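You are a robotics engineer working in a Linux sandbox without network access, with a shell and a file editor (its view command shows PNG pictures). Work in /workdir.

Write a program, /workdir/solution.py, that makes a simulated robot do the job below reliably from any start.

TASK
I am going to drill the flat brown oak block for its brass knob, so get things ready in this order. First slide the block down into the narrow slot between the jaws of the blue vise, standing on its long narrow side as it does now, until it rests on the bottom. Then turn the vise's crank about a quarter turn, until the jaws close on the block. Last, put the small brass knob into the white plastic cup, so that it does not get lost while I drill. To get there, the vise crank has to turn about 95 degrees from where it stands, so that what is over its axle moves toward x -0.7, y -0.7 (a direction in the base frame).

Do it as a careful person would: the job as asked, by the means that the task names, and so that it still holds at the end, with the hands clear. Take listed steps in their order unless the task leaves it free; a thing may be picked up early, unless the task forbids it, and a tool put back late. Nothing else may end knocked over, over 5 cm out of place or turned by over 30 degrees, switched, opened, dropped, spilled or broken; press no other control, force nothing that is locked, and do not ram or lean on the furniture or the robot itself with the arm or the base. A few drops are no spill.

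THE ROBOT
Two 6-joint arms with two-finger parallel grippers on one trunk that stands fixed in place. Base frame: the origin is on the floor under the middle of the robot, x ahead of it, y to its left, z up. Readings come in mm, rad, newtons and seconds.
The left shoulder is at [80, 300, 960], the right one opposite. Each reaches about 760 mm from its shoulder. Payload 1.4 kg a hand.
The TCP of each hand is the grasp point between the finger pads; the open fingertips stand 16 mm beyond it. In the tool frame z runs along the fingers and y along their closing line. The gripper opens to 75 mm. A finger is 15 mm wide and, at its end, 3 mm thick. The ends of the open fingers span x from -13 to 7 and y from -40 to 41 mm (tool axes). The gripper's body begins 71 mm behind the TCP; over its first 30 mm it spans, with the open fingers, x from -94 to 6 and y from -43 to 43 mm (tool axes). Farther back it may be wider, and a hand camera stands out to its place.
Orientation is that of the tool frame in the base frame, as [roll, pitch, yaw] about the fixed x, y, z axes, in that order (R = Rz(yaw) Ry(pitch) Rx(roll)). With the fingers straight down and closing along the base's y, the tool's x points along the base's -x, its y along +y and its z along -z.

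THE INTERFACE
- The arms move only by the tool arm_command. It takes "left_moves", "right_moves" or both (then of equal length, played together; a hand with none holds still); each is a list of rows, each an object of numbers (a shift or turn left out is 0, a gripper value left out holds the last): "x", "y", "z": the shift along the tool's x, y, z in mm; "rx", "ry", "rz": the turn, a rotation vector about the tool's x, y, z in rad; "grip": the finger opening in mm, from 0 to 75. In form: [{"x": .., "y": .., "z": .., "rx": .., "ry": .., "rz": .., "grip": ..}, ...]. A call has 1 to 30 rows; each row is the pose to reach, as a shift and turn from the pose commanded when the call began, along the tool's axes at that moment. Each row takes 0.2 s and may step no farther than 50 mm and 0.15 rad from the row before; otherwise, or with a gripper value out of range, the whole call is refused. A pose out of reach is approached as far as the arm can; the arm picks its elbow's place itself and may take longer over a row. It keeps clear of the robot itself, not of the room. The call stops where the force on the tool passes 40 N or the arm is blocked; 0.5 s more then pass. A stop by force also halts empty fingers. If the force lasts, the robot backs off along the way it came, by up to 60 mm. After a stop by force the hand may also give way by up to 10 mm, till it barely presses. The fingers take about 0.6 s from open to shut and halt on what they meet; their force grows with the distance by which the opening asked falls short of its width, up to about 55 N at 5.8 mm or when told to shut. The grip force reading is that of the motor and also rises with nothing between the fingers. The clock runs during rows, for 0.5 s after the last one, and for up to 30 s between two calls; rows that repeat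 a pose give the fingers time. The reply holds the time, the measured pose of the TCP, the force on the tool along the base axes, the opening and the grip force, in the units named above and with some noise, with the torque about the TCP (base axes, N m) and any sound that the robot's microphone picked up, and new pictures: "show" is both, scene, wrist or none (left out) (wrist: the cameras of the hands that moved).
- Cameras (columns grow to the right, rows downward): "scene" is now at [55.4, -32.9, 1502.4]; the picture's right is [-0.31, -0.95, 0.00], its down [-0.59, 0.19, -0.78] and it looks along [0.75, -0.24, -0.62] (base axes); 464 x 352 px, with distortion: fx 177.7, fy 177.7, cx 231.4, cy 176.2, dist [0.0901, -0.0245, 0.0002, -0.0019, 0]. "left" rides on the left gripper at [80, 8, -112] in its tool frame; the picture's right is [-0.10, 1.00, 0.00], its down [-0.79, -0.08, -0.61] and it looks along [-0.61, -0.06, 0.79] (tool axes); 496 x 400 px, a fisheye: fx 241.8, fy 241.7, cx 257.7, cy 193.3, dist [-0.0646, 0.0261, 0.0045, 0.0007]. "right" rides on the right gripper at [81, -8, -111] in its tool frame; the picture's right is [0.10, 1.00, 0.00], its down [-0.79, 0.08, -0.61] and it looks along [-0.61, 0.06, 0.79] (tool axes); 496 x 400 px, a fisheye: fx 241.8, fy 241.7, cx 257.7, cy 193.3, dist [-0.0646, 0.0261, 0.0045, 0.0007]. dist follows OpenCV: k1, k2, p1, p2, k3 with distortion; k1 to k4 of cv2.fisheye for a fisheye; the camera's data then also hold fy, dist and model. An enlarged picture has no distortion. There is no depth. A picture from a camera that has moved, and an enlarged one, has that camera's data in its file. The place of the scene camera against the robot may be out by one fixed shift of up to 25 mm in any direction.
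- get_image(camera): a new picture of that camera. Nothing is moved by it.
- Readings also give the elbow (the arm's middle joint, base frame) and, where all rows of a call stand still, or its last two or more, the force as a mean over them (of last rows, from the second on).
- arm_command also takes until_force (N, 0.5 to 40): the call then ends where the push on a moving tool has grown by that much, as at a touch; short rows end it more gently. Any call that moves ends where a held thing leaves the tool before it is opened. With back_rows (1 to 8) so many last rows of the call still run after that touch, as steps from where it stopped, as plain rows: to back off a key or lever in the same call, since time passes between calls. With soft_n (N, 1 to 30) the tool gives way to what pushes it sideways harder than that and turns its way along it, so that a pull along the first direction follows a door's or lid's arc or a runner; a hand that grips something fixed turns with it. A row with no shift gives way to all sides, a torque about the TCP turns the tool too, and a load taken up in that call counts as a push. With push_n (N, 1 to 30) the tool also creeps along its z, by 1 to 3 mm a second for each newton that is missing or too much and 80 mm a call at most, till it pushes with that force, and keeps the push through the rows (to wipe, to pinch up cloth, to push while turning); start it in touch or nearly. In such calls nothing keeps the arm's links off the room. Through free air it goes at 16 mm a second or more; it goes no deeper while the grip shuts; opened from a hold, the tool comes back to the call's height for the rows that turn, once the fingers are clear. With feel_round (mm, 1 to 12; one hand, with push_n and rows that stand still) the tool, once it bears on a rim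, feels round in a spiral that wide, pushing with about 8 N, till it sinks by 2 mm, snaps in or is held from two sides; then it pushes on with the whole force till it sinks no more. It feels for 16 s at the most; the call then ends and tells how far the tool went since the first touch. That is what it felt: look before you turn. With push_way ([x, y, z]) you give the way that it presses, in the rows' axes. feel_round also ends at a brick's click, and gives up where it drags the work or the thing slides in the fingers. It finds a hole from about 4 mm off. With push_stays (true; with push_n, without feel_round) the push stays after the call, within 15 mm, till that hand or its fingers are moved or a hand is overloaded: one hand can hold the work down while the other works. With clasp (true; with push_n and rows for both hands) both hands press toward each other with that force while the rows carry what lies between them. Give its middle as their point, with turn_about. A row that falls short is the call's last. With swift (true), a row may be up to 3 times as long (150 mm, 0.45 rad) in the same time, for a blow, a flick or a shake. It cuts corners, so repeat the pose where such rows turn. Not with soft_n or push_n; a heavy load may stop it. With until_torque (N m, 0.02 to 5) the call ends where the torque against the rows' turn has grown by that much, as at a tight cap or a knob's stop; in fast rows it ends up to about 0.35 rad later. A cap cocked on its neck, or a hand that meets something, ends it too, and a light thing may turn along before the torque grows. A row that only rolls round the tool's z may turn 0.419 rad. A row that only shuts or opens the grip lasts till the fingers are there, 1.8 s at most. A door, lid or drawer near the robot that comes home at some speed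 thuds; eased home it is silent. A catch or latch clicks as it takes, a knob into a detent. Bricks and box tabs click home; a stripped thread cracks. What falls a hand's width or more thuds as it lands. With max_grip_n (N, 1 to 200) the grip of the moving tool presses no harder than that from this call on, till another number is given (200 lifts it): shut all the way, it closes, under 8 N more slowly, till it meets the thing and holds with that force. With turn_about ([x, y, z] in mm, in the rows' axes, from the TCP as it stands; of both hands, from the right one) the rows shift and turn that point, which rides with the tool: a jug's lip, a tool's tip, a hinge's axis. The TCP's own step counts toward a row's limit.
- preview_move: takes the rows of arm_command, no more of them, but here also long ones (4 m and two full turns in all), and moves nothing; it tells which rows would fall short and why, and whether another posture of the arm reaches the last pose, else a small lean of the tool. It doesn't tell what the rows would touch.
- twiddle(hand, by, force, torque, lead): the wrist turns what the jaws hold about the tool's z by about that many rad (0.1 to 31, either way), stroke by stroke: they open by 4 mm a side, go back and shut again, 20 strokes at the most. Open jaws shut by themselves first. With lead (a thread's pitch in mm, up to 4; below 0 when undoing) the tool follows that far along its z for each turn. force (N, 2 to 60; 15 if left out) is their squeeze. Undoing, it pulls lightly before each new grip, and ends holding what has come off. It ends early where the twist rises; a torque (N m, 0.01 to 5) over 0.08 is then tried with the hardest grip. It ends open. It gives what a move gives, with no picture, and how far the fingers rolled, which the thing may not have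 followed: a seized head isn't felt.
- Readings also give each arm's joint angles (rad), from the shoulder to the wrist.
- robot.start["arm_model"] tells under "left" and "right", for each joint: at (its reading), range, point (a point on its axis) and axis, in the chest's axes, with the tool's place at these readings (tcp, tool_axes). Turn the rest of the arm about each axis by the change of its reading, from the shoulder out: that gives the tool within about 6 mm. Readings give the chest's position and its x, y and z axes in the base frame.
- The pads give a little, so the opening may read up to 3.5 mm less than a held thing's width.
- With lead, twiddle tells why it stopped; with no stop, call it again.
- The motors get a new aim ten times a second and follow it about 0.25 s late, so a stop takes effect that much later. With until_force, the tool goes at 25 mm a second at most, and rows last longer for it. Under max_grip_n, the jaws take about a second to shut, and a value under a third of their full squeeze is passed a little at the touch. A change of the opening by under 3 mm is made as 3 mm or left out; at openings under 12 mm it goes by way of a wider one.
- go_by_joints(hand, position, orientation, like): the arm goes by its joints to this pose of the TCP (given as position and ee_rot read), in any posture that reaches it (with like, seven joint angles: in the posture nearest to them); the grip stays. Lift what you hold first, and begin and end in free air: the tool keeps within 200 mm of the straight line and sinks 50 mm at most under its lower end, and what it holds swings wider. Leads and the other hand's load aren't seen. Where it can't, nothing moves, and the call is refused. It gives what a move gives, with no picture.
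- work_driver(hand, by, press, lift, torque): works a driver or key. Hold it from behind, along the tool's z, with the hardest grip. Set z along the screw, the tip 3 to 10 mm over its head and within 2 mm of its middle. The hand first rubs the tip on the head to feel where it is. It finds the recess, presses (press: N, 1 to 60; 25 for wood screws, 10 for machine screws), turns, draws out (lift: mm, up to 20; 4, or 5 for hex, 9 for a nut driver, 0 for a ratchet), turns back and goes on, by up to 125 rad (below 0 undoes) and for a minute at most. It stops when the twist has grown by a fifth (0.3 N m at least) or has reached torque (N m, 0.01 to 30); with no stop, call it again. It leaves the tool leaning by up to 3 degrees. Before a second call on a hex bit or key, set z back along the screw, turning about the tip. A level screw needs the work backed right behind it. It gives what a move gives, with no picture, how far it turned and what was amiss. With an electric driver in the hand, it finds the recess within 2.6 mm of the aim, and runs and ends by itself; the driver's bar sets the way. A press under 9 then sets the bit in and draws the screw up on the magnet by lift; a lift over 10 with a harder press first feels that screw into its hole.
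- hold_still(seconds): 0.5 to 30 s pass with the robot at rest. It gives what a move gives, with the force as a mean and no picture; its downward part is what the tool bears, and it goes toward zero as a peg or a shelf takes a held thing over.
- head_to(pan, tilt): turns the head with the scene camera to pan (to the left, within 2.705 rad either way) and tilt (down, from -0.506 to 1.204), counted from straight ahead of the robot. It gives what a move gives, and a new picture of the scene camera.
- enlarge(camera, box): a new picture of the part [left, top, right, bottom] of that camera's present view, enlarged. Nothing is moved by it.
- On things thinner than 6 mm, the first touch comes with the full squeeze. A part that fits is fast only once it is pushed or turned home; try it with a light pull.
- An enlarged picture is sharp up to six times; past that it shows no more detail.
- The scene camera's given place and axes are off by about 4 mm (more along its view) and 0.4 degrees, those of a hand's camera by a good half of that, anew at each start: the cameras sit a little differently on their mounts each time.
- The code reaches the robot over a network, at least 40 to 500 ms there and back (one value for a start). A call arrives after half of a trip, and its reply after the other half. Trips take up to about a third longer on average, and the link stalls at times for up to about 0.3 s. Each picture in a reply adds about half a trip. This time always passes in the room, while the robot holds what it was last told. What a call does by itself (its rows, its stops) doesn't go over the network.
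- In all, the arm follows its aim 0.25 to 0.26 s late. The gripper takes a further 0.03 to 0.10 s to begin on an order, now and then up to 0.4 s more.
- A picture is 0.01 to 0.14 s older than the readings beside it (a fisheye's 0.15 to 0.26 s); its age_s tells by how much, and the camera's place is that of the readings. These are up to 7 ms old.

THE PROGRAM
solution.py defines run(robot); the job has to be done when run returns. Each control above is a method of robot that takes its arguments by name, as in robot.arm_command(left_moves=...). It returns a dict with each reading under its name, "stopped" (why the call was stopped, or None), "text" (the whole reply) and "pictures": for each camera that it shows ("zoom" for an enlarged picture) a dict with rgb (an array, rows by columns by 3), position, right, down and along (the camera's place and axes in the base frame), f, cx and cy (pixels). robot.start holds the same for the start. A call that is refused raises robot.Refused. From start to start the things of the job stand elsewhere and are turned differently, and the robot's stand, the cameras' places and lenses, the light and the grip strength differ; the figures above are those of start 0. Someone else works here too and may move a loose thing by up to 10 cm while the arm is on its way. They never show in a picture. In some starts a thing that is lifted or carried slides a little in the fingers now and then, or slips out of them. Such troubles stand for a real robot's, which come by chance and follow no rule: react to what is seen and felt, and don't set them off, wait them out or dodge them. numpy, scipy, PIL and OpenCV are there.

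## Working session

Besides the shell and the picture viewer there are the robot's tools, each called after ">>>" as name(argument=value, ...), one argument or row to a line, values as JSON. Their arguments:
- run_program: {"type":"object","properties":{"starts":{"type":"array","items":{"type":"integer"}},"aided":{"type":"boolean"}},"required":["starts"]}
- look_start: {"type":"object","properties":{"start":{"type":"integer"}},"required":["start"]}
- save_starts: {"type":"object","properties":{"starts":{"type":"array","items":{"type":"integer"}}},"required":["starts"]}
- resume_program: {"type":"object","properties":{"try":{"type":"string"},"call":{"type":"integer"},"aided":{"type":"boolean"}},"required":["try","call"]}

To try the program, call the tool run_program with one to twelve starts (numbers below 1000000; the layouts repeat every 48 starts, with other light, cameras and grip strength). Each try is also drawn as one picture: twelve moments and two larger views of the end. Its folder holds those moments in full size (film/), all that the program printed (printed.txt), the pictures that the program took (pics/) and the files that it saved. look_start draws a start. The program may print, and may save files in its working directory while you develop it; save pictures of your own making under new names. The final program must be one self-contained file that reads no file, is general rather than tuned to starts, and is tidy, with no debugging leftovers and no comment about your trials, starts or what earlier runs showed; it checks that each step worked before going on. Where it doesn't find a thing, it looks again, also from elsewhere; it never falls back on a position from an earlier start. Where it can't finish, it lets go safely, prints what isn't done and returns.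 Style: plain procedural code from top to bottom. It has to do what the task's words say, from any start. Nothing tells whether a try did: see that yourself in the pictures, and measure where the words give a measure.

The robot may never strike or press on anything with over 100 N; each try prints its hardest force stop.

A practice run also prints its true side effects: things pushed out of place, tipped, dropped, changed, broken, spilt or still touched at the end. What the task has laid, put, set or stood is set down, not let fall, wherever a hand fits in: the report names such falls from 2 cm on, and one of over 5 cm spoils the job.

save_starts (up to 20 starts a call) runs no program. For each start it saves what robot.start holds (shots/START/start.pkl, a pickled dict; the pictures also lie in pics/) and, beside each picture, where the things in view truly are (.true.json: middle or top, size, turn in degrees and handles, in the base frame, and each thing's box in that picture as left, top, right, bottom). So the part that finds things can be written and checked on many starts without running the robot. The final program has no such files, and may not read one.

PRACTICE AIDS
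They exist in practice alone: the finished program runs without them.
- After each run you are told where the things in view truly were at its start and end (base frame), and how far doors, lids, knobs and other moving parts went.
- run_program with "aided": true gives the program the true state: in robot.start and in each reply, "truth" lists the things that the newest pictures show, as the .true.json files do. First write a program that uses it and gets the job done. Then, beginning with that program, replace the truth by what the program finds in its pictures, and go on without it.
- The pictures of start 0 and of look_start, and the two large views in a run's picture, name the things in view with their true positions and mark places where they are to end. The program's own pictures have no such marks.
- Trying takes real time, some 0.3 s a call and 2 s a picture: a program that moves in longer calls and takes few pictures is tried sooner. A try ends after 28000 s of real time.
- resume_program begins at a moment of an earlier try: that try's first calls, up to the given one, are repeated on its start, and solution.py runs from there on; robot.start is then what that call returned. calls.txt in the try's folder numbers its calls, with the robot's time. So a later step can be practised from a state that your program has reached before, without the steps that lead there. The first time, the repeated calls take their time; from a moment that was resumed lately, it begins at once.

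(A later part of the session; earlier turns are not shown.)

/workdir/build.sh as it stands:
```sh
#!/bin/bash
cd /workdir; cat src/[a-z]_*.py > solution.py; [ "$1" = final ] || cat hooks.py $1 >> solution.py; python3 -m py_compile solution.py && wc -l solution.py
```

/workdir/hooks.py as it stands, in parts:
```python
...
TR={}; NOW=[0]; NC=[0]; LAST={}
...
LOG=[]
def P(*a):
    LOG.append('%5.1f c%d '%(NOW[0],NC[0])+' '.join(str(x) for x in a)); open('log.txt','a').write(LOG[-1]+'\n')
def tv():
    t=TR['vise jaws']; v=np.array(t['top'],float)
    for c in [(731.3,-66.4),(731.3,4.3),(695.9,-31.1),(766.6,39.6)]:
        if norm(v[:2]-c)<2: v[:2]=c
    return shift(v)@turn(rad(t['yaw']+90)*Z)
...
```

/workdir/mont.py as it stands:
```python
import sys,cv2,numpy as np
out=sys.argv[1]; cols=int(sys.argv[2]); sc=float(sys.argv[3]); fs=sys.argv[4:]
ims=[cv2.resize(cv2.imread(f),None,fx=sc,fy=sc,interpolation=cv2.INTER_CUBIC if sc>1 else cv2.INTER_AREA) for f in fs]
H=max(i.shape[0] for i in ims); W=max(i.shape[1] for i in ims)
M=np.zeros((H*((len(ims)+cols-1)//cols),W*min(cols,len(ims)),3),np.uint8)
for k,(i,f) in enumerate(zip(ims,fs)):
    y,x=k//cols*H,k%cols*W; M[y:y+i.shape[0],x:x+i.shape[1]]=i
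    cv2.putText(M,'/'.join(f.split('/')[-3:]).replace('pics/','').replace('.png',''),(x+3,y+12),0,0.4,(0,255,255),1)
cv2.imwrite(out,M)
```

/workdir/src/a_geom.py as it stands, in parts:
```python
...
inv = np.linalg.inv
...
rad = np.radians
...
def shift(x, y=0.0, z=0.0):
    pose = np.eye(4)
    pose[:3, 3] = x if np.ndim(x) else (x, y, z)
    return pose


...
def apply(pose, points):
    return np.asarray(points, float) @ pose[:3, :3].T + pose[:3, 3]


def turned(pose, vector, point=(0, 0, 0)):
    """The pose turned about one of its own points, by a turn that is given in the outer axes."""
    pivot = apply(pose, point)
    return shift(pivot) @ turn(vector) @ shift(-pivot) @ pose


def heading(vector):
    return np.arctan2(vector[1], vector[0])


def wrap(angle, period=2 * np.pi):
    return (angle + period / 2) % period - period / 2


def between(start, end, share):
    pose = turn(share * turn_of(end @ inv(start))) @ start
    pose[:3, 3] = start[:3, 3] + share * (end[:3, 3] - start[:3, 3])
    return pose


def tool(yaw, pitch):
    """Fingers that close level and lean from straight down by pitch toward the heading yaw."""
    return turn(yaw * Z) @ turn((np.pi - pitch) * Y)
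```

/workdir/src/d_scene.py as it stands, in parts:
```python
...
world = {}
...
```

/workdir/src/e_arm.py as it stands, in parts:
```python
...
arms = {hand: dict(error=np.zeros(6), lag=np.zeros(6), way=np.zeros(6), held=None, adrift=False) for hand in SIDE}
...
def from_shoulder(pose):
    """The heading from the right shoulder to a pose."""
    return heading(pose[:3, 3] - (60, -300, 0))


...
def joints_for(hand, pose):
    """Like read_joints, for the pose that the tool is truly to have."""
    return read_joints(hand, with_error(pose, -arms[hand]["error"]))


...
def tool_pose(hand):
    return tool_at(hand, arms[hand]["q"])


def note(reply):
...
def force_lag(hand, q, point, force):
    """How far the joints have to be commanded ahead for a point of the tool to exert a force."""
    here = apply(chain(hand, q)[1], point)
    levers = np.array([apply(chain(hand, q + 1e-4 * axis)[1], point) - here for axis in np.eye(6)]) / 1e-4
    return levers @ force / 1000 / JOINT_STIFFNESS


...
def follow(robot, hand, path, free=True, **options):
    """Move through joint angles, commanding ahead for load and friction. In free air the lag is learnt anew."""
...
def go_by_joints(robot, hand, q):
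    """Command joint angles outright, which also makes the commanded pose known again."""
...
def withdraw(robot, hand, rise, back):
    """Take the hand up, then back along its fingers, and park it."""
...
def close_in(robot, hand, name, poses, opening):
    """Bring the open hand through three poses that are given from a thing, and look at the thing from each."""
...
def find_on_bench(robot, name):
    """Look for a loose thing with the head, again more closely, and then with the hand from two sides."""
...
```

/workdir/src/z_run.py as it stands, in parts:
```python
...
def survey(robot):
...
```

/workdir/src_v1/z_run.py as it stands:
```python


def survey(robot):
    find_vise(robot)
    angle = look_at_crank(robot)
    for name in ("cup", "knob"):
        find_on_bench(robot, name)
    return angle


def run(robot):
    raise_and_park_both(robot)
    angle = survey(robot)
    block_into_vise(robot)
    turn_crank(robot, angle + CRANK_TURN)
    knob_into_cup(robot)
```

```bash
cd /workdir; cat src/g_crank.py src/h_knob.py src/z_run.py
```

```text
# ---------------------------------------------------------------- the crank

CRANK_TURN, CRANK_SLACK = rad(95), rad(7)
CRANK_PULL, CRANK_DRAG = 27, 0.12
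HANDLE = shift(-196, 0, CRANK_RADIUS)


def look_at_crank(robot):
    """Note the crank's pose as the head camera sees it, and return its angle from straight up."""
    for margin in (50, 110):
        view = close_up(robot, apply(world["vise"], [(-190, -90, -110), (-190, 90, 60)]), margin)
        support, angle = best_of(crank_in(view, guess) for guess in rad(np.arange(-180, 180, 30)))
        if support > 0.6:
            world["crank"] = crank_pose(world["vise"], angle)
            return wrap(angle)
    raise Trouble("the crank is not to be seen")


def hand_angle():
    """How far round the crank's axle the left hand is from straight above it."""
    _, y, z = (inv(world["vise"] @ AXLE) @ tool_pose("left"))[:3, 3]
    return np.arctan2(-y, z)


def crank_grip(start, end):
    """The left tool's pose on the crank: fingers as straight along the handle as the arm can keep through the turn."""
    boxes = obstacles(["crank"])
    for pitch in rad((82, 75)):
        grip = HANDLE @ turn(-np.pi / 4 * X) @ tool(0, pitch)
        poses = [crank_pose(world["vise"], angle) @ shift(-back) @ grip
                 for angle in np.linspace(start, end, 5) for back in (0, 50)]
        if leeway("left", poses, boxes, opening=50) > 28:
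            break
    return grip


def lead_handle(robot, grip, angles, pulls):
    """Lead the handle through these angles while pulling along it with these forces."""
    path = []
    for angle, pull in np.broadcast(angles, pulls):
        crank = crank_pose(world["vise"], angle)
        q = joints_for("left", crank @ grip)[0]
        path.append(q + force_lag("left", q, (0, 0, 0), -pull * crank[:3, :3] @ (1, CRANK_DRAG, 0)))
    follow(robot, "left", path, free=False)


def grip_on_handle():
    return inv(crank_pose(world["vise"], hand_angle())) @ tool_pose("left")


def reading_ahead(robot):
    """How far the loaded hand's reading runs ahead of the crank, as the hand's camera shows."""
    error, read = arms["left"]["error"], hand_angle()
    world["crank"] = crank_pose(world["vise"], read - rad(4))
    sight(robot, "left", "crank", first=True)
    arms["left"]["error"] = error
    return read - turn_of(inv(world["vise"]) @ world["crank"])[0]


def wind(robot, goal):
    """Turn the gripped crank on. A steady pull takes up the spindle's play, so that the jaw follows without jumping."""
    arm, axle = arms["left"], world["vise"][:3, 0]
    grip, aim, pull, ahead = grip_on_handle(), hand_angle(), CRANK_PULL - 3, None
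    lead_handle(robot, grip, aim, np.linspace(0, pull, 13)[1:])
    for _ in range(40):
        if ahead is None and hand_angle() > goal - rad(9):
            ahead = reading_ahead(robot)
        rest = goal + (ahead or 0) - hand_angle()
        if rest < rad(0.7) or aim > hand_angle() + rad(20) or arm["adrift"]:
            break
        grip = between(grip, grip_on_handle(), 0.6)
        lack = CRANK_PULL - arm["force"] @ axle
        pulls = np.linspace(pull, np.clip(pull + 0.6 * lack, 15, 40), 5)[1:]
        stretch = 0 if lack > 5 and pull < 40 else np.clip(rest, rad(1.5), rad(6.4))
        lead_handle(robot, grip, aim + stretch * np.linspace(0.25, 1, 4), pulls)
        aim, pull = aim + stretch, pulls[-1]
    lead_handle(robot, grip, aim, np.linspace(pull, np.clip(pull - arm["force"] @ axle, 0, 10), 16)[1:])


def nudge(robot, goal):
    """Push a shaking crank on in short steps, with its handle loose between the fingers."""
    grip, aim = grip_on_handle(), hand_angle()
    while aim < goal + rad(10) and hand_angle() < goal:
        lead_handle(robot, grip, aim + rad(np.arange(1, 7)), 0)
        aim += rad(6)


def turn_crank(robot, goal):
    """One go at the crank, unless it is there already. Returns whether it has reached the goal angle."""
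    arm, angle = arms["left"], look_at_crank(robot)
    if wrap(goal - angle) < CRANK_SLACK:
        return True
    grip = crank_grip(angle, goal)
    close_in(robot, "left", "crank", [grip @ shift(0, 0, -back) for back in (95, 50, 0)], 60)
    if not 17 < set_grip(robot, "left", 0, max_grip_n=200) < 25:
        raise Trouble("the fingers did not close on the crank's handle")
    lag = arm["lag"]
    for _ in range(4):
        try:
            wind(robot, goal + rad(2))
            break
        except Trouble as stop:
            arm["lag"] = lag
            if "blocked" not in str(stop):
                open_fingers(robot, "left", 34)
                nudge(robot, goal)
                break
    open_fingers(robot, "left", 55)
    world["crank"] = crank_pose(world["vise"], hand_angle())
    withdraw(robot, "left", 0, 62)
    return wrap(goal - look_at_crank(robot)) < CRANK_SLACK


# ---------------------------------------------------------------- the knob

PINCH = np.array([-1.5, 0, 10.5])
KNOB_OPENING, CUP_OPENING = 56, 42


def knob_poses():
    """The tool's poses, from the knob, on the way to a pinch of its thick part: as steep as the arm can reach."""
    knob = world["knob"]
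    pinch = apply(knob, (0, 0, -4))
    plans = []
    for askew, pitch in itertools.product(rad((0, 15, -15, 30, -30, 45, -45)), rad((25, 32, 39, 46, 52))):
        grip = shift(pinch) @ tool(from_shoulder(knob) + askew, pitch) @ shift(-PINCH)
        poses = [shift(rise * Z) @ grip @ shift(0, 0, -back) for rise, back in ((70, 40), (25, 15), (5, 0), (-7, 0))]
        room = min(leeway("right", poses, obstacles(["knob"]), fingers=False),
                   leeway("right", poses, obstacles(["knob"], bench=False), opening=KNOB_OPENING))
        oblique = abs(knob[:3, 2] @ grip[:3, 1] * (knob[:3, 2] @ np.cross(Z, grip[:3, 1])))
        plans.append((min(room, 22) - 10 * abs(askew) - 5 * pitch - 25 * oblique, [inv(knob) @ pose for pose in poses]))
    rating, poses = best_of(plans)
    if rating < -20:
        raise Trouble("the knob can't be gripped where it is")
    return poses


def take_knob(robot):
    """Go down round the knob until the fingertips rest on the bench, and lift it."""
    *approach, grip = knob_poses()
    close_in(robot, "right", "knob", approach, KNOB_OPENING)
    move(robot, "right", world["knob"] @ grip, step=4, tries=1, free=False)
    must_see(robot, "right", "knob")
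    grasp(robot, "knob", 10, 38)
    move(robot, "right", shift(20 * Z) @ tool_pose("right") @ shift(0, 0, -15), step=8, tries=1)


def room_in_cup(pose):
    """How far the hand stays from the cup's wall, for a pose from the cup's middle."""
    balls = hand_balls("right", CUP_OPENING)
    x, y, z = apply(pose, balls[:, :3]).T
    wall = np.clip(z, -50, 50)
    return (np.hypot(np.hypot(x, y) - 39 - 0.06 * wall, z - wall) - balls[:, 3]).min()


def cup_entry():
    """The tool's poses, from the cup, over the rim and as deep inside as the hand fits."""
    cup, boxes = world["cup"], obstacles(["cup"])
    entries = []
    for pitch, ahead in itertools.product(rad(np.arange(20, 91, 5)), (0, 5, 10)):
        over = shift(0, 0, 50 + 32) @ turn(from_shoulder(cup) * Z) @ shift(ahead) @ tool(0, pitch) @ shift(-PINCH)
        if room_in_cup(over) > 8:
            poses = (shift(0, 0, -depth) @ over for depth in range(0, 100, 4))
            inside = list(itertools.takewhile(lambda pose: room_in_cup(pose) > 7, poses))[-1]
            room = leeway("right", [cup @ over, cup @ inside], boxes)
            if room > 5:
                entries.append((2 * min(room, 15) - inside[2, 3] - 0.3 * ahead, (over, inside)))
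    if not entries:
        raise Trouble("the cup is out of reach")
    return best_of(entries)[1]


def lower_into_cup(robot):
    over, inside = cup_entry()
    start, goal = tool_pose("right"), world["cup"] @ over
    before = shift(-70 * turn(from_shoulder(goal) * Z)[:3, 0] + 15 * Z) @ goal
    if leeway("right", [between(start, before, share) for share in (0.2, 0.4, 0.6, 0.8)], obstacles(), opening=35) < 20:
        travel(robot, "right", joints_for("right", before)[0])
    move(robot, "right", before, step=18)
    must_see(robot, "right", "cup", first=True)
    over, inside = cup_entry()
    move(robot, "right", world["cup"] @ over, step=15, within=2)
    must_see(robot, "right", "cup")
    move(robot, "right", world["cup"] @ between(over, inside, 0.6), step=8, within=2)
    move(robot, "right", world["cup"] @ inside, step=6, tries=1)
    if norm((held_pose() - world["cup"])[:2, 3]) > 22:
        raise Trouble("the knob is not over the cup's opening")
    bear(-1)
    let_go(robot, CUP_OPENING)
    move(robot, "right", shift(15 * Z) @ world["cup"] @ over, step=10, tries=1)
    move(robot, "right", before, tries=1)
    park(robot, "right")


def knob_is_in_cup(robot):
    """Whether the knob was last known within the cup's rim, and is not to be seen on the bench."""
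    last = world.pop("knob", None)
    find_on_bench(robot, "cup")
    if last is None or norm((last - world["cup"])[:2, 3]) > 35 or search_bench(robot, "knob"):
        return False
    world["knob"] = last
    return True


def knob_into_cup(robot):
    """One go at the knob, unless it is in the cup already. Returns whether it is in."""
    if knob_is_in_cup(robot):
        return True
    if not arms["right"]["held"]:
        find_on_bench(robot, "knob")
        take_knob(robot)
    lower_into_cup(robot)
    return knob_is_in_cup(robot)


# ---------------------------------------------------------------- the job

def put_back(robot):
    """Set what the right hand holds down where it was taken from."""
    place, here = arms["right"]["taken at"], held_pose()
    near = norm((here - place)[:2, 3]) < 40 or here[2, 3] < place[2, 3] + 35
    height = place[2, 3] + 20 if near else in_slot(0, JAW_TOP + 14)[2, 3]
    for pose in (here, place):
        goal = shift(0, 0, height - pose[2, 3]) @ pose @ inv(arms["right"]["held"][1])
        while joints_for("right", goal)[1] < 0:
            goal = shift(-5 * world["vise"][:3, 1]) @ goal
        move(robot, "right", goal, step=15, tries=1)
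    set_down(robot, place)
    let_go(robot)


def clear_hands(robot, keep):
    """Back out of the work and park. The hand sets down what it holds unless that is the thing to keep."""
    for hand, arm in arms.items():
        if arm["held"] and arm["held"][0] != keep:
            put_back(robot)
        if not is_parked(hand):
            if not arm["held"]:
                open_fingers(robot, hand, max(arm["opening"], 50))
            withdraw(robot, hand, 40 if hand == "right" else 0, 70)
        arm["error"] = np.zeros(6)


def recover(robot, keep=None):
    for _ in range(3):
        try:
            return clear_hands(robot, keep)
        except (Trouble, robot.Refused) as trouble:
            print("While clearing the hands:", trouble)


def persist(robot, step, tries):
    """Repeat a step until it reports success."""
    for left in range(tries - 1, -1, -1):
        try:
            if step(robot):
                return True
        except (Trouble, robot.Refused) as trouble:
            print("Trouble:", trouble)
            recover(robot, keep="knob" if left else None)
    return False


def survey(robot):
    raise_and_park_both(robot)
    find_vise(robot)
    world["crank goal"] = look_at_crank(robot) + CRANK_TURN
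    for name in ("cup", "knob"):
        search_bench(robot, name)
    return True


def run(robot):
    note(robot.start)
    for arm in arms.values():
        arm["command"] = arm["read"]
    steps = [("the block is not in the vise", block_into_vise, 9),
             ("the crank is not turned", lambda robot: turn_crank(robot, world["crank goal"]), 4),
             ("the knob is not in the cup", knob_into_cup, 6)]
    if persist(robot, survey, 3):
        while steps and persist(robot, *steps[0][1:]):
            steps.pop(0)
    undone = [complaint for complaint, _, _ in steps]
    if not undone and not block_is_in_slot(robot):
        undone = ["the block is no longer in the vise"]
    print("Not done: " + ", ".join(undone) + "." if undone else "Done.")
```

```bash
cd /workdir; cat sumrun.sh lg.sh; ls runs/051_start118 runs/051_start118/film; cat runs/051_start118/printed.txt; cut -c1-220 runs/051_start118/log.txt | grep -v "  move" | tail -40
```

```text
#!/bin/bash
for d in /workdir/runs/$1_*; do echo "== ${d##*_} $(cat $d/res.txt 2>/dev/null)"; grep -E "OOR|STOP|TROUBLE|NOSIGHT|SLIP" $d/log.txt | grep -v " c1 " | sed 's/stopped in //; s/the force on the tool passed its limit at//' | cut -c1-120 | head -${2:-6}; done
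#!/bin/bash
# lg.sh run_start fromcall tocall [grep]
awk -v a=$2 -v b=$3 '{c=substr($2,2)+0} $2 ~ /^c[0-9]/ && c>=a && c<=b' runs/$1/log.txt | sed 's/  */ /g; s/\[ /[/g; s/\. / /g; s/\.\]/]/g; s/ lag \[[^]]*\]//; s/ err \[[^]]*\] \[[^]]*\]//' | grep -E "${4:-.}" | cut -c1-170
runs/051_start118:
calls.txt
film
film.png
fol.txt
log.txt
o018_block0.png
o021_block0.png
o025_block0.png
o027_block0.png
o032_block0.png
o032_block1.png
o045_block0.png
o047_block0.png
o051_block0.png
o053_block0.png
o056_block0.png
pics
printed.txt
solution.py

runs/051_start118/film:
00_0s.png
01_6s.png
02_13s.png
03_19s.png
04_29s.png
05_34s.png
06_45s.png
07_54s.png
08_65s.png
09_70s.png
10_84s.png
11_89s.png
 68.6 c58 SLIP block 2.1 s after grip [  18.  -137.5   24. ] yaw -46.5 tilt 3.6 | true [  -5.7 -223.3  -63. ] yaw -76 tilt 90
Trouble: the block has slipped out of the fingers
Trouble: the block has fallen over
Trouble: the block has fallen over
Trouble: the block has fallen over
Trouble: the block has fallen over
Trouble: the block has fallen over
Trouble: the block has fallen over
Trouble: the block has fallen over
Not done: the block is not in the vise, the crank is not turned, the knob is not in the cup.
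t 80 calls 83  68.6 c58 STOP row 4 (right hand): the held thing left the tool; the comman
 37.0 c36 grip 55 -> 54.6
 37.0 c36 released
 45.0 c38 travel right [-2.  6.  1.  0. -4. -8.]
 45.0 c39 inslot False 0.00 [  14.5 -141.9  -38.1] yaw -45.2 tilt 0.3 | true [  14.1 -141.3  -41. ] yaw -46 tilt 0
 45.0 c41 find block True [  14.1 -141.   -41.3] yaw -45.6 tilt 0.0 | true [  14.1 -141.3  -41. ] yaw -46 tilt 0
 47.8 c42 grip 58.0 -> 57.3
 56.3 c44 travel right [  2.  -4.   2. -10.   3.  -2.]
 56.3 c45 sight block sup 0.98 0.83 d [-3.5 -2.6  0.6] S3 err [ -4.7 -16.1  -1.1] [-0.4  1.  -1.1] [  14.1 -141.8  -41.1] yaw -45.5 tilt 0.0 | true [  14.1 -141.3  -41. ] yaw -46 tilt 0 
 57.9 c47 sight block sup 0.98 0.77 d [-0.7  2.2  0.2] S2 err [ -5.4 -14.   -0.9] [-0.5  1.2 -1.1] [  13.8 -142.   -40.8] yaw -45.6 tilt 0.0 | true [  14.1 -141.3  -41. ] yaw -46 tilt 0 
 61.4 c51 sight block sup 0.96 0.80 d [-1.9 -0.4 -1.9] S6 err [ -7.3 -14.4  -2.8] [-0.1  1.7 -1.3] [  14.7 -142.   -39.9] yaw -45.7 tilt 0.0 | true [  14.1 -141.3  -41. ] yaw -46 tilt 0 
 62.6 c53 sight block sup 0.92 0.79 d [1.2 1.1 0.8] S3 err [ -6.2 -13.3  -2. ] [-0.8  1.8 -1.1] [  13.2 -143.1  -40.3] yaw -45.9 tilt 0.0 | true [  14.1 -141.3  -41. ] yaw -46 tilt 0 
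 64.6 c56 sight block sup 0.95 0.78 d [-0.4 -1.7  0.2] S3 err [ -6.6 -15.   -1.8] [-0.3  1.9 -1.6] [  14.4 -142.2  -39.6] yaw -46.1 tilt 0.0 | true [  14.1 -141.3  -41. ] yaw -46 tilt 0 
 66.5 c57 grip 0 -> 29.6
 68.6 c58 STOP stopped in row 4 (right hand): the held thing left the tool; the commanded pose is now the measured one
 68.6 c58 SLIP block 2.1 s after grip [  18.  -137.5   24. ] yaw -46.5 tilt 3.6 | true [  -5.7 -223.3  -63. ] yaw -76 tilt 90
 68.6 c58 TROUBLE in move the block has slipped out of the fingers
 69.9 c59 grip 50 -> 50.3
 80.3 c62 travel right [-2.  0.  1.  3. -6.  6.]
 80.3 c63 inslot False 0.00 [  18.  -137.5   24. ] yaw -46.5 tilt 3.6 | true [  -5.7 -223.3  -63. ] yaw -76 tilt 90
 80.3 c65 find block True [  -4.9 -223.   -64.2] yaw -76.5 tilt 90.0 | true [  -5.7 -223.3  -63. ] yaw -76 tilt 90
 80.3 c65 TROUBLE in block_into_vise the block has fallen over
 80.3 c66 inslot False 0.00 [  -4.9 -223.   -64.2] yaw -76.5 tilt 90.0 | true [  -5.7 -223.3  -63. ] yaw -76 tilt 90
 80.3 c68 find block True [  -5.1 -223.1  -63.9] yaw -76.4 tilt 90.0 | true [  -5.7 -223.3  -63. ] yaw -76 tilt 90
 80.3 c68 TROUBLE in block_into_vise the block has fallen over
 80.3 c69 inslot False 0.00 [  -5.1 -223.1  -63.9] yaw -76.4 tilt 90.0 | true [  -5.7 -223.3  -63. ] yaw -76 tilt 90
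 80.3 c71 find block True [  -5.  -223.1  -64.1] yaw -76.4 tilt 90.0 | true [  -5.7 -223.3  -63. ] yaw -76 tilt 90
 80.3 c71 TROUBLE in block_into_vise the block has fallen over
 80.3 c72 inslot False 0.00 [  -5.  -223.1  -64.1] yaw -76.4 tilt 90.0 | true [  -5.7 -223.3  -63. ] yaw -76 tilt 90
 80.3 c74 find block True [  -4.8 -223.   -64.3] yaw -76.5 tilt 90.0 | true [  -5.7 -223.3  -63. ] yaw -76 tilt 90
 80.3 c74 TROUBLE in block_into_vise the block has fallen over
 80.3 c75 inslot False 0.00 [  -4.8 -223.   -64.3] yaw -76.5 tilt 90.0 | true [  -5.7 -223.3  -63. ] yaw -76 tilt 90
 80.3 c77 find block True [  -4.9 -223.   -64.2] yaw -76.4 tilt 90.0 | true [  -5.7 -223.3  -63. ] yaw -76 tilt 90
 80.3 c77 TROUBLE in block_into_vise the block has fallen over
 80.3 c78 inslot False 0.00 [  -4.9 -223.   -64.2] yaw -76.4 tilt 90.0 | true [  -5.7 -223.3  -63. ] yaw -76 tilt 90
 80.3 c80 find block True [  -5.  -223.1  -64. ] yaw -76.4 tilt 90.0 | true [  -5.7 -223.3  -63. ] yaw -76 tilt 90
 80.3 c80 TROUBLE in block_into_vise the block has fallen over
 80.3 c81 inslot False 0.00 [  -5.  -223.1  -64. ] yaw -76.4 tilt 90.0 | true [  -5.7 -223.3  -63. ] yaw -76 tilt 90
 80.3 c83 find block True [  -4.8 -223.   -64.3] yaw -76.4 tilt 90.0 | true [  -5.7 -223.3  -63. ] yaw -76 tilt 90
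 80.3 c83 TROUBLE in block_into_vise the block has fallen over
 80.3 c83 end
```

View /workdir/runs/051_start118/film.png

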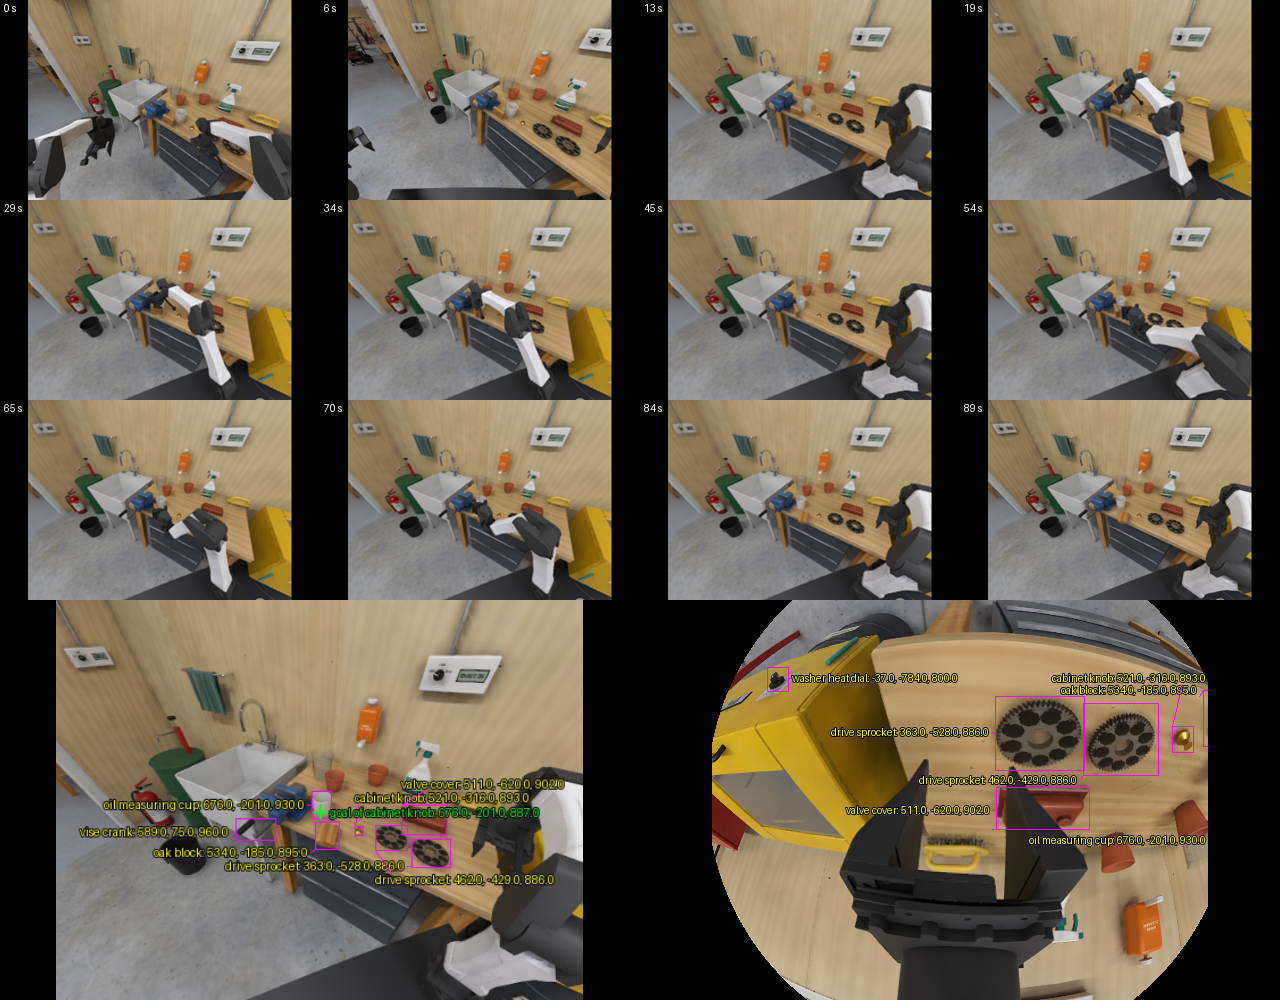

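```bash
cd /workdir; grep -i -E "cup" runs/051_start118/log.txt | cut -c1-200; cut -c1-160 runs/051_start118/calls.txt | head -30; ls runs/051_start118/pics | head -50 | tr '\n' ' '
```

```text
  7.8 c10 find cup True [  93.9 -207.1  -27.8] | true [  94. -207.  -28.]
1 1.4 s arm_command
2 2.8 s go_by_joints
3 4.3 s go_by_joints
4 5.5 s head_to
5 5.8 s enlarge
6 7.8 s head_to
7 8.0 s enlarge
8 8.2 s enlarge
9 8.7 s enlarge
10 9.0 s enlarge
11 9.2 s enlarge
12 9.4 s enlarge
13 9.9 s enlarge
14 10.3 s enlarge
15 10.6 s enlarge
16 13.3 s arm_command
17 18.6 s arm_command
18 18.7 s get_image
19 20.1 s arm_command
20 21.0 s arm_command
21 21.1 s get_image
22 23.0 s arm_command
23 23.8 s arm_command
24 24.7 s arm_command
25 24.8 s get_image
26 25.9 s arm_command
27 26.0 s get_image
28 27.8 s arm_command
29 29.0 s arm_command
30 32.2 s arm_command
000_left.json 000_left.png 000_right.json 000_right.png 000_scene.json 000_scene.png 004_scene.json 004_scene.png 005_zoom.json 005_zoom.png 006_scene.json 006_scene.png 007_zoom.json 007_zoom.png 008_zoom.json 008_zoom.png 009_zoom.json 009_zoom.png 010_zoom.json 010_zoom.png 011_zoom.json 011_zoom.png 012_zoom.json 012_zoom.png 013_zoom.json 013_zoom.png 014_zoom.json 014_zoom.png 015_zoom.json 015_zoom.png 020_right.json 020_right.png 023_right.json 023_right.png 028_right.json 028_right.png 030_right.json 030_right.png 035_right.json 035_right.png 036_zoom.json 036_zoom.png 046_zoom.json 046_zoom.png 047_zoom.json 047_zoom.png 048_zoom.json 048_zoom.png 053_right.json 053_right.png 
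```

```bash
cd /workdir; python3 mont.py m.png 3 0.8 runs/051_start118/pics/009_zoom.png runs/051_start118/pics/020_right.png runs/051_start118/pics/023_right.png runs/051_start118/pics/028_right.png runs/051_start118/pics/035_right.png runs/051_start118/pics/047_zoom.png; ./lg.sh 051_start118 1 36 | head -40
```

```text
 1.4 c1 OOR left row 4 (row 4: joint 4 at its end (1 is at the shoulder); short by 24.0 mm and 0.0 rad)
 7.8 c8 crank angle 0.6 true 0.0 jaw 0.0
 7.8 c10 find cup True [93.9 -207.1 -27.8] | true [94 -207 -28]
 7.8 c12 find knob True [78.6 -325.2 -64.6] | true [77.8 -325.1 -65 ]
 7.8 c13 inslot False 0.00 -
 7.8 c15 find block True [2.8 -148.9 -38.1] yaw -0.8 tilt 0.0 | true [5.7 -146.9 -41 ] yaw 0 tilt 0
 7.8 c15 plan askew 0 pitch 40 back -0 to [15 -140 -38.1]
 13.3 c16 grip 58.0 -> 58.1
 18.6 c17 travel right [-1 -5 14 -5 -2 -1]
 18.6 c18 sight block sup 0.95 0.84 d [-3.9 -13.9 -0.5] S22 [4.4 -148.7 -38.5] yaw 0.1 tilt 0.0 | true [5.7 -146.9 -41 ] yaw 0 tilt 0 
 21.0 c20 move [4 -168 39] miss [-1.1 0.2 2.5] 0.2 F [-10 -1 -4]
 21.0 c21 sight block sup 0.94 0.65 d [0.3 -0.9 -0.5] S2 [4.9 -149.2 -38.8] yaw -0.3 tilt 0.0 | true [5.7 -146.9 -41 ] yaw 0 tilt 0 
 24.7 c24 move [5 -149 -4] miss [0.3 -0.3 -3.8] 0.5 F [5 1 0]
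 24.7 c25 sight block sup 0.94 0.20 d [-0.1 0.3 1.7] S2 [4.3 -149 -39 ] yaw 0.3 tilt 0.0 | true [5.7 -146.9 -41 ] yaw 0 tilt 0 
 25.9 c26 move [4 -149 -4] miss [0.4 -0.3 -0.3] 0.5 F [-1 -0 -2]
 25.9 c27 sight block sup 0.94 0.26 d [-0.1 -0.1 -0.7] S1 [4.2 -148.9 -38.9] yaw 0.2 tilt 0.0 | true [5.7 -146.9 -41 ] yaw 0 tilt 0 
 27.8 c28 grip 0 -> 29.6
 29.0 c29 move [3 -150 16] miss [-0.3 0 3.9] 0.7 F [-7 -1 -5]
 32.2 c30 move [14 -141 17] miss [-1.6 1.3 2.3] 0.8 F [9 2 3]
 32.2 c32 sight block sup 0.94 0.85 0.86 0.92 d [2.7 0.9 -1.6] S2 [14.1 -135.8 -16 ] yaw -44.1 tilt 0.6 | true [15.6 -135.6 -17 ] yaw -45 tilt 2 
 35.0 c34 move [14 -140 1] miss [0.2 -0.9 -3.7] 0.4 F [7 2 1]
 36.0 c35 move [14 -140 -7] miss [-0.7 -2.5 1.7] 0.1 F [-4 -2 -2]
 37.0 c36 grip 55 -> 54.6
 37.0 c36 released
```

View /workdir/m.png

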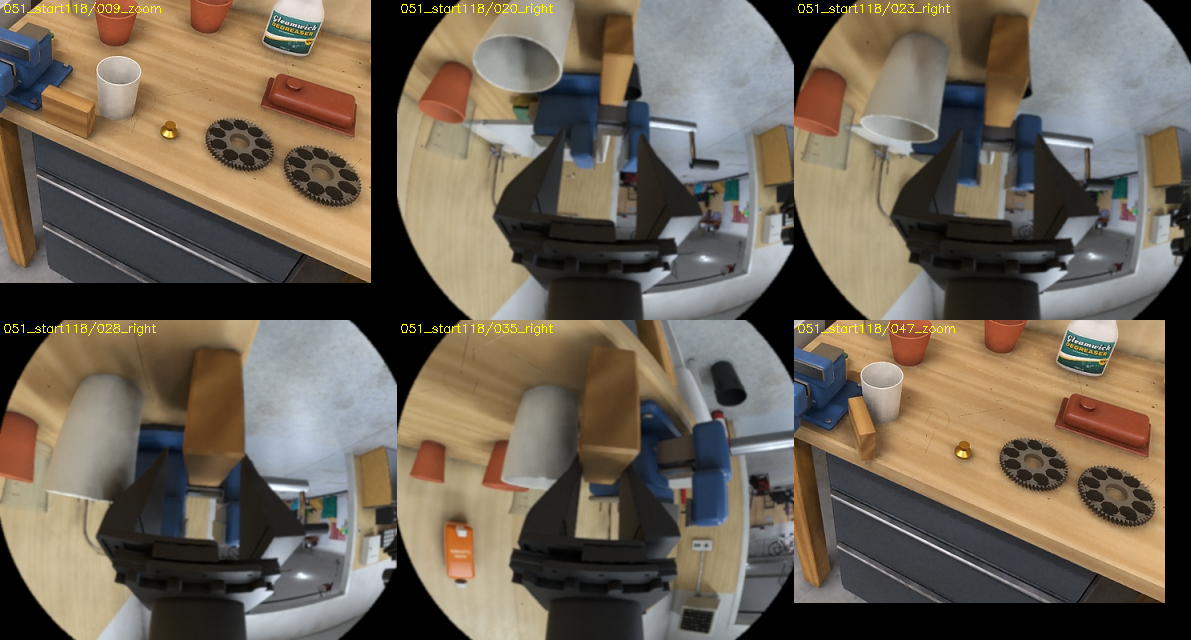

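```bash
cd /workdir; cat e26.py; echo ------; cat t10.py; echo -----; cat t17.py; cat sub.py; sed -n 56,66p runs/051_start118/calls.txt
```

```text
def _run(robot):
    note(robot.start)
    for arm in arms.values(): arm["command"] = arm["read"]
    raise_and_park_both(robot)
    look_toward(robot,-0.6,0.7); ims=[]
    for q in ([-0.3,0.2,2.,-1.4,0.3,1.3],[-0.3,0.2,1.9,-1.2,1.57,0.0],[-0.3,0.2,1.9,-0.2,1.57,0.0]):
        q0=arms['right']['q']; follow(robot,'right',np.linspace(q0,q,25)[1:])
        r=arms['right']['read']
        look_toward(robot,heading(r[:3,3]-(50,0,0)),0.8)
        v=close_up(robot,apply(r,(50,0,-117)),75)
        im=np.asarray(v['rgb'])[:,:,::-1].copy()
        for b in hand_balls('right',75)[23:]:
            c=apply(inv(v['pose'])@r,b[:3]); u=project(v,c); cv2.circle(im,(int(u[0]),int(u[1])),int(b[3]*v['f']/c[2]),(0,0,255),1)
        ims.append(im)
    cv2.imwrite('side.png',np.hstack(ims))
------
from lib import *
from lay import things
def setup(s):
    T=things(s); world.clear(); V=world['vise']=tvise(T); world['crank']=crank_pose(V,0); b=T['oak block']; world['block']=shift(b['centre'])@turn(rad(b['yaw'])*Z)
    for n,k in (('knob','cabinet knob'),('cup','oil measuring cup')):
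        if k in T: world[n]=shift(T[k]['centre'])
    return V
def desc(r):
    rating,end,g=r
    if end is None: return 'none'
    return 'rating %.0f leeway %.0f askew %.0f pitch %.0f back %.0f lat %.0f h %.0f'%(rating,grip_leeway(end,g),np.degrees(heading(g[:3,2])),np.degrees(np.arccos(-g[2,2])),-g[0,3],g[1,3],g[2,3])
if __name__=='__main__':
  for s in range(36):
    V=setup(s); g=slot_grip(); lv=max(grip_leeway(e,g) for e in ends_of(world['block']))
    print(s,'level %.0f'%lv, '' if lv>12 else desc(slanting_grip(world["block"]))+' | push %.0f'%pushing_plan()[0])
  V=setup(30); b=world['block']; e=pushing_plan()[1]
  for a in range(0,35,4):
    world['block']=turned(e,rad(a)*Z,(-60,0,0)); print(a,(inv(V)@world['block'])[:2,3],desc(slanting_grip(world["block"])))
-----
from t10 import *
from multiprocessing import Pool
def f(s):
    V=setup(s); g=slot_grip(); lv=max(grip_leeway(e,g) for e in ends_of(world['block']))
    if lv>12: return '%d level %.0f'%(s,lv)
    t=time.time(); r=slanting_grip(world['block']); t1=time.time()
    if r[1] is None: return '%d none push %.0f'%(s,pushing_plan()[0])
    p=turning_place(r[1],r[2]); t2=time.time(); end,grip=r[1:]
    square = inv(squared(grip))@grip; way = [shift(20 * Z) @ between(end@squared(grip), p, share) for share in np.linspace(0,1,12)]
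    q=inv(V)@p; b=inv(V)@end
    return '%d r%.0f (%.0f,%.0f,%.0f)->(%.0f,%.0f,%.0f) room %.0f %.0f %.0f %.0f  t %.1f %.1f'%(s,r[0],b[0,3],b[1,3],np.degrees(heading(b[:3,0])),q[0,3],q[1,3],np.degrees(heading(q[:3,0])),block_room(way),grip_leeway(p,g),grip_leeway(p,square),leeway("right", [pose @ square for pose in way], obstacles(['block'])),t1-t,t2-t1)
if __name__=='__main__':
    print('\n'.join(Pool(4).map(f,range(36))))
def sub(f,a,b):
    f='/workdir/src/'+f if '/' not in f else f
    s=open(f).read(); assert s.count(a)==1,(s.count(a),a); open(f,'w').write(s.replace(a,b))
56 64.8 s get_image
57 66.5 s arm_command
58 68.6 s arm_command
59 69.9 s arm_command
60 72.1 s arm_command
61 78.8 s arm_command
62 80.3 s arm_command
63 80.4 s enlarge
64 80.8 s enlarge
65 81.0 s enlarge
66 81.8 s enlarge
```

```bash
cd /workdir; cp -r src src_v2; cat > e30.py <<'EOF'
def show(tag):
    t=TR['oak block']; P(tag,'true',apply(inv(tv()),t['centre']),'yaw %.0f'%np.degrees(wrap(rad(t['yaw'])-heading(tv()[:3,1]),np.pi)),'hand',apply(inv(world['vise'])@tool_pose('right'),(7,0,16)),'F',(inv(world['vise'])[:3,:3]@arms['right']['force']).round()); print(LOG[-1])
def _run(robot):
    note(robot.start)
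    for arm in arms.values(): arm["command"] = arm["read"]
    for h in arms: go_by_joints(robot,h,arms[h]['q'])
    survey(robot); find_on_bench(robot,'block')
    b=world['block']; V=world['vise']
    top=shift(b[:3,3]+15*Z+12*V[:3,0])@tool(from_shoulder(b),rad(30))@shift(-7,0,-16)
    poses=[inv(b)@shift(r*Z)@top@shift(0,0,-k) for r,k in ((70,40),(30,15),(6,0))]
    close_in(robot,'right','block',poses,45)
    start=shift(-6*Z)@world['block']@poses[-1]
    def stroke(a,b,press,n=10):
        path=[]
        for s in np.linspace(0,1,n+1)[1:]:
            q=joints_for('right',between(a,b,s))[0]; path.append(q+force_lag('right',q,(7,0,16),-press*Z))
        follow(robot,'right',path,free=False); robot.get_image(camera='right')
    show('before')
    stroke(start,start,5,3); show('pressed')
    g1=shift(50*V[:3,0]-30*V[:3,1])@start
    stroke(start,g1,5); show('moved +50,-30')
    g2=turned(g1,rad(25)*Z,(7,0,16))
    stroke(g1,g2,5); show('turned 25')
    g3=shift(-20*V[:3,0])@turned(g2,rad(-25)*Z,(7,0,16))
    stroke(g2,g3,5); show('turned -25, -20')
    stroke(g3,g3,0,3); show('relaxed')
    withdraw(robot,'right',50,30); find_on_bench(robot,'block'); show('end')
EOF
./build.sh e30.py
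```

```text
1543 solution.py
```

>>> resume_program(
  try="051_start118",
  call=62,
  aided=true,
)

```text
start 118: the program ran to its end; ended at 117 s after 34 calls; force stops 0; side effects: none; picture: runs/052_start118/film.png
truly, at the start (base frame, mm): oak block middle [596.0, -139.0, 917.0], turned 45.0 degrees; vise jaws top [696.0, -31.0, 958.0], turned -135.0 degrees; vise crank middle [589.0, 75.0, 960.0], turned to 0.0 degrees (shut 0.0, open 360.0); cabinet knob middle [521.0, -316.0, 893.0], turned -102.0 degrees; oil measuring cup middle [616.0, -244.0, 930.0], turned 95.0 degrees; drive sprocket middle [462.0, -429.0, 886.0], turned 45.0 degrees; drive sprocket middle [363.0, -528.0, 886.0], turned 45.0 degrees; rag cabinet top drawer middle [596.0, -384.0, 713.0], slid to -0.0 (shut 0.0, open 392.0); valve cover middle [511.0, -620.0, 902.0], turned 45.0 degrees; vise jaw middle [664.0, 0.0, 968.0], slid to 0.0 (shut 0.0, open 42.0)
truly, at the end (base frame, mm): oak block middle [538.0, -196.0, 895.0], turned -32.0 degrees; vise crank middle [589.0, 75.0, 960.0], turned to 0.0 degrees (shut 0.0, open 360.0); cabinet knob middle [521.0, -316.0, 893.0], turned -102.0 degrees; oil measuring cup middle [676.0, -201.0, 930.0], turned 96.0 degrees; drive sprocket middle [363.0, -528.0, 886.0], turned 45.0 degrees; drive sprocket middle [462.0, -429.0, 886.0], turned 45.0 degrees; valve cover middle [511.0, -620.0, 902.0], turned 45.0 degrees
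truly, parts that move: vise crank turns from 0 (shut) to 360 (open) degrees: 0 at the start, 0 to 0 on the way, 0 at the end; rag cabinet top drawer slides from 0 (shut) to 392 (open) mm: -0 at the start, -0 to -0 on the way, -0 at the end; vise jaw slides from 0 (shut) to 42 (open) mm: 0 at the start, 0 to 0 on the way, 0 at the end; rag cabinet second drawer slides from 0 (shut) to 392 (open) mm: 0 at the start, 0 to 0 on the way, 0 at the end
 98.0 c20 before true [  -5.7 -223.3  -63. ] yaw -76 hand [   5.3 -222.7  -43.2] F [1. 2. 2.]
 99.6 c22 pressed true [  -5.7 -223.3  -63. ] yaw -76 hand [   4.2 -225.9  -50.2] F [-2. -3.  6.]
102.4 c24 moved +50,-30 true [   4.9 -228.3  -63. ] yaw -77 hand [  44.2 -246.4  -50.7] F [-2.  1.  5.]
105.3 c26 turned 25 true [   4.9 -228.3  -63. ] yaw -77 hand [  51.  -243.2  -50.6] F [-7. -5.  2.]
108.2 c28 turned -25, -20 true [   4.9 -228.3  -63. ] yaw -77 hand [  42.9 -251.3  -49.8] F [ 0. -1.  4.]
109.6 c30 relaxed true [   4.9 -228.3  -63. ] yaw -77 hand [  38.7 -247.6  -48.8] F [3. 3. 2.]
116.9 c34 end true [   4.9 -228.3  -63. ] yaw -77 hand [  13.5 -675.2   75.8] F [1. 0. 0.]
t 117 calls 34
```

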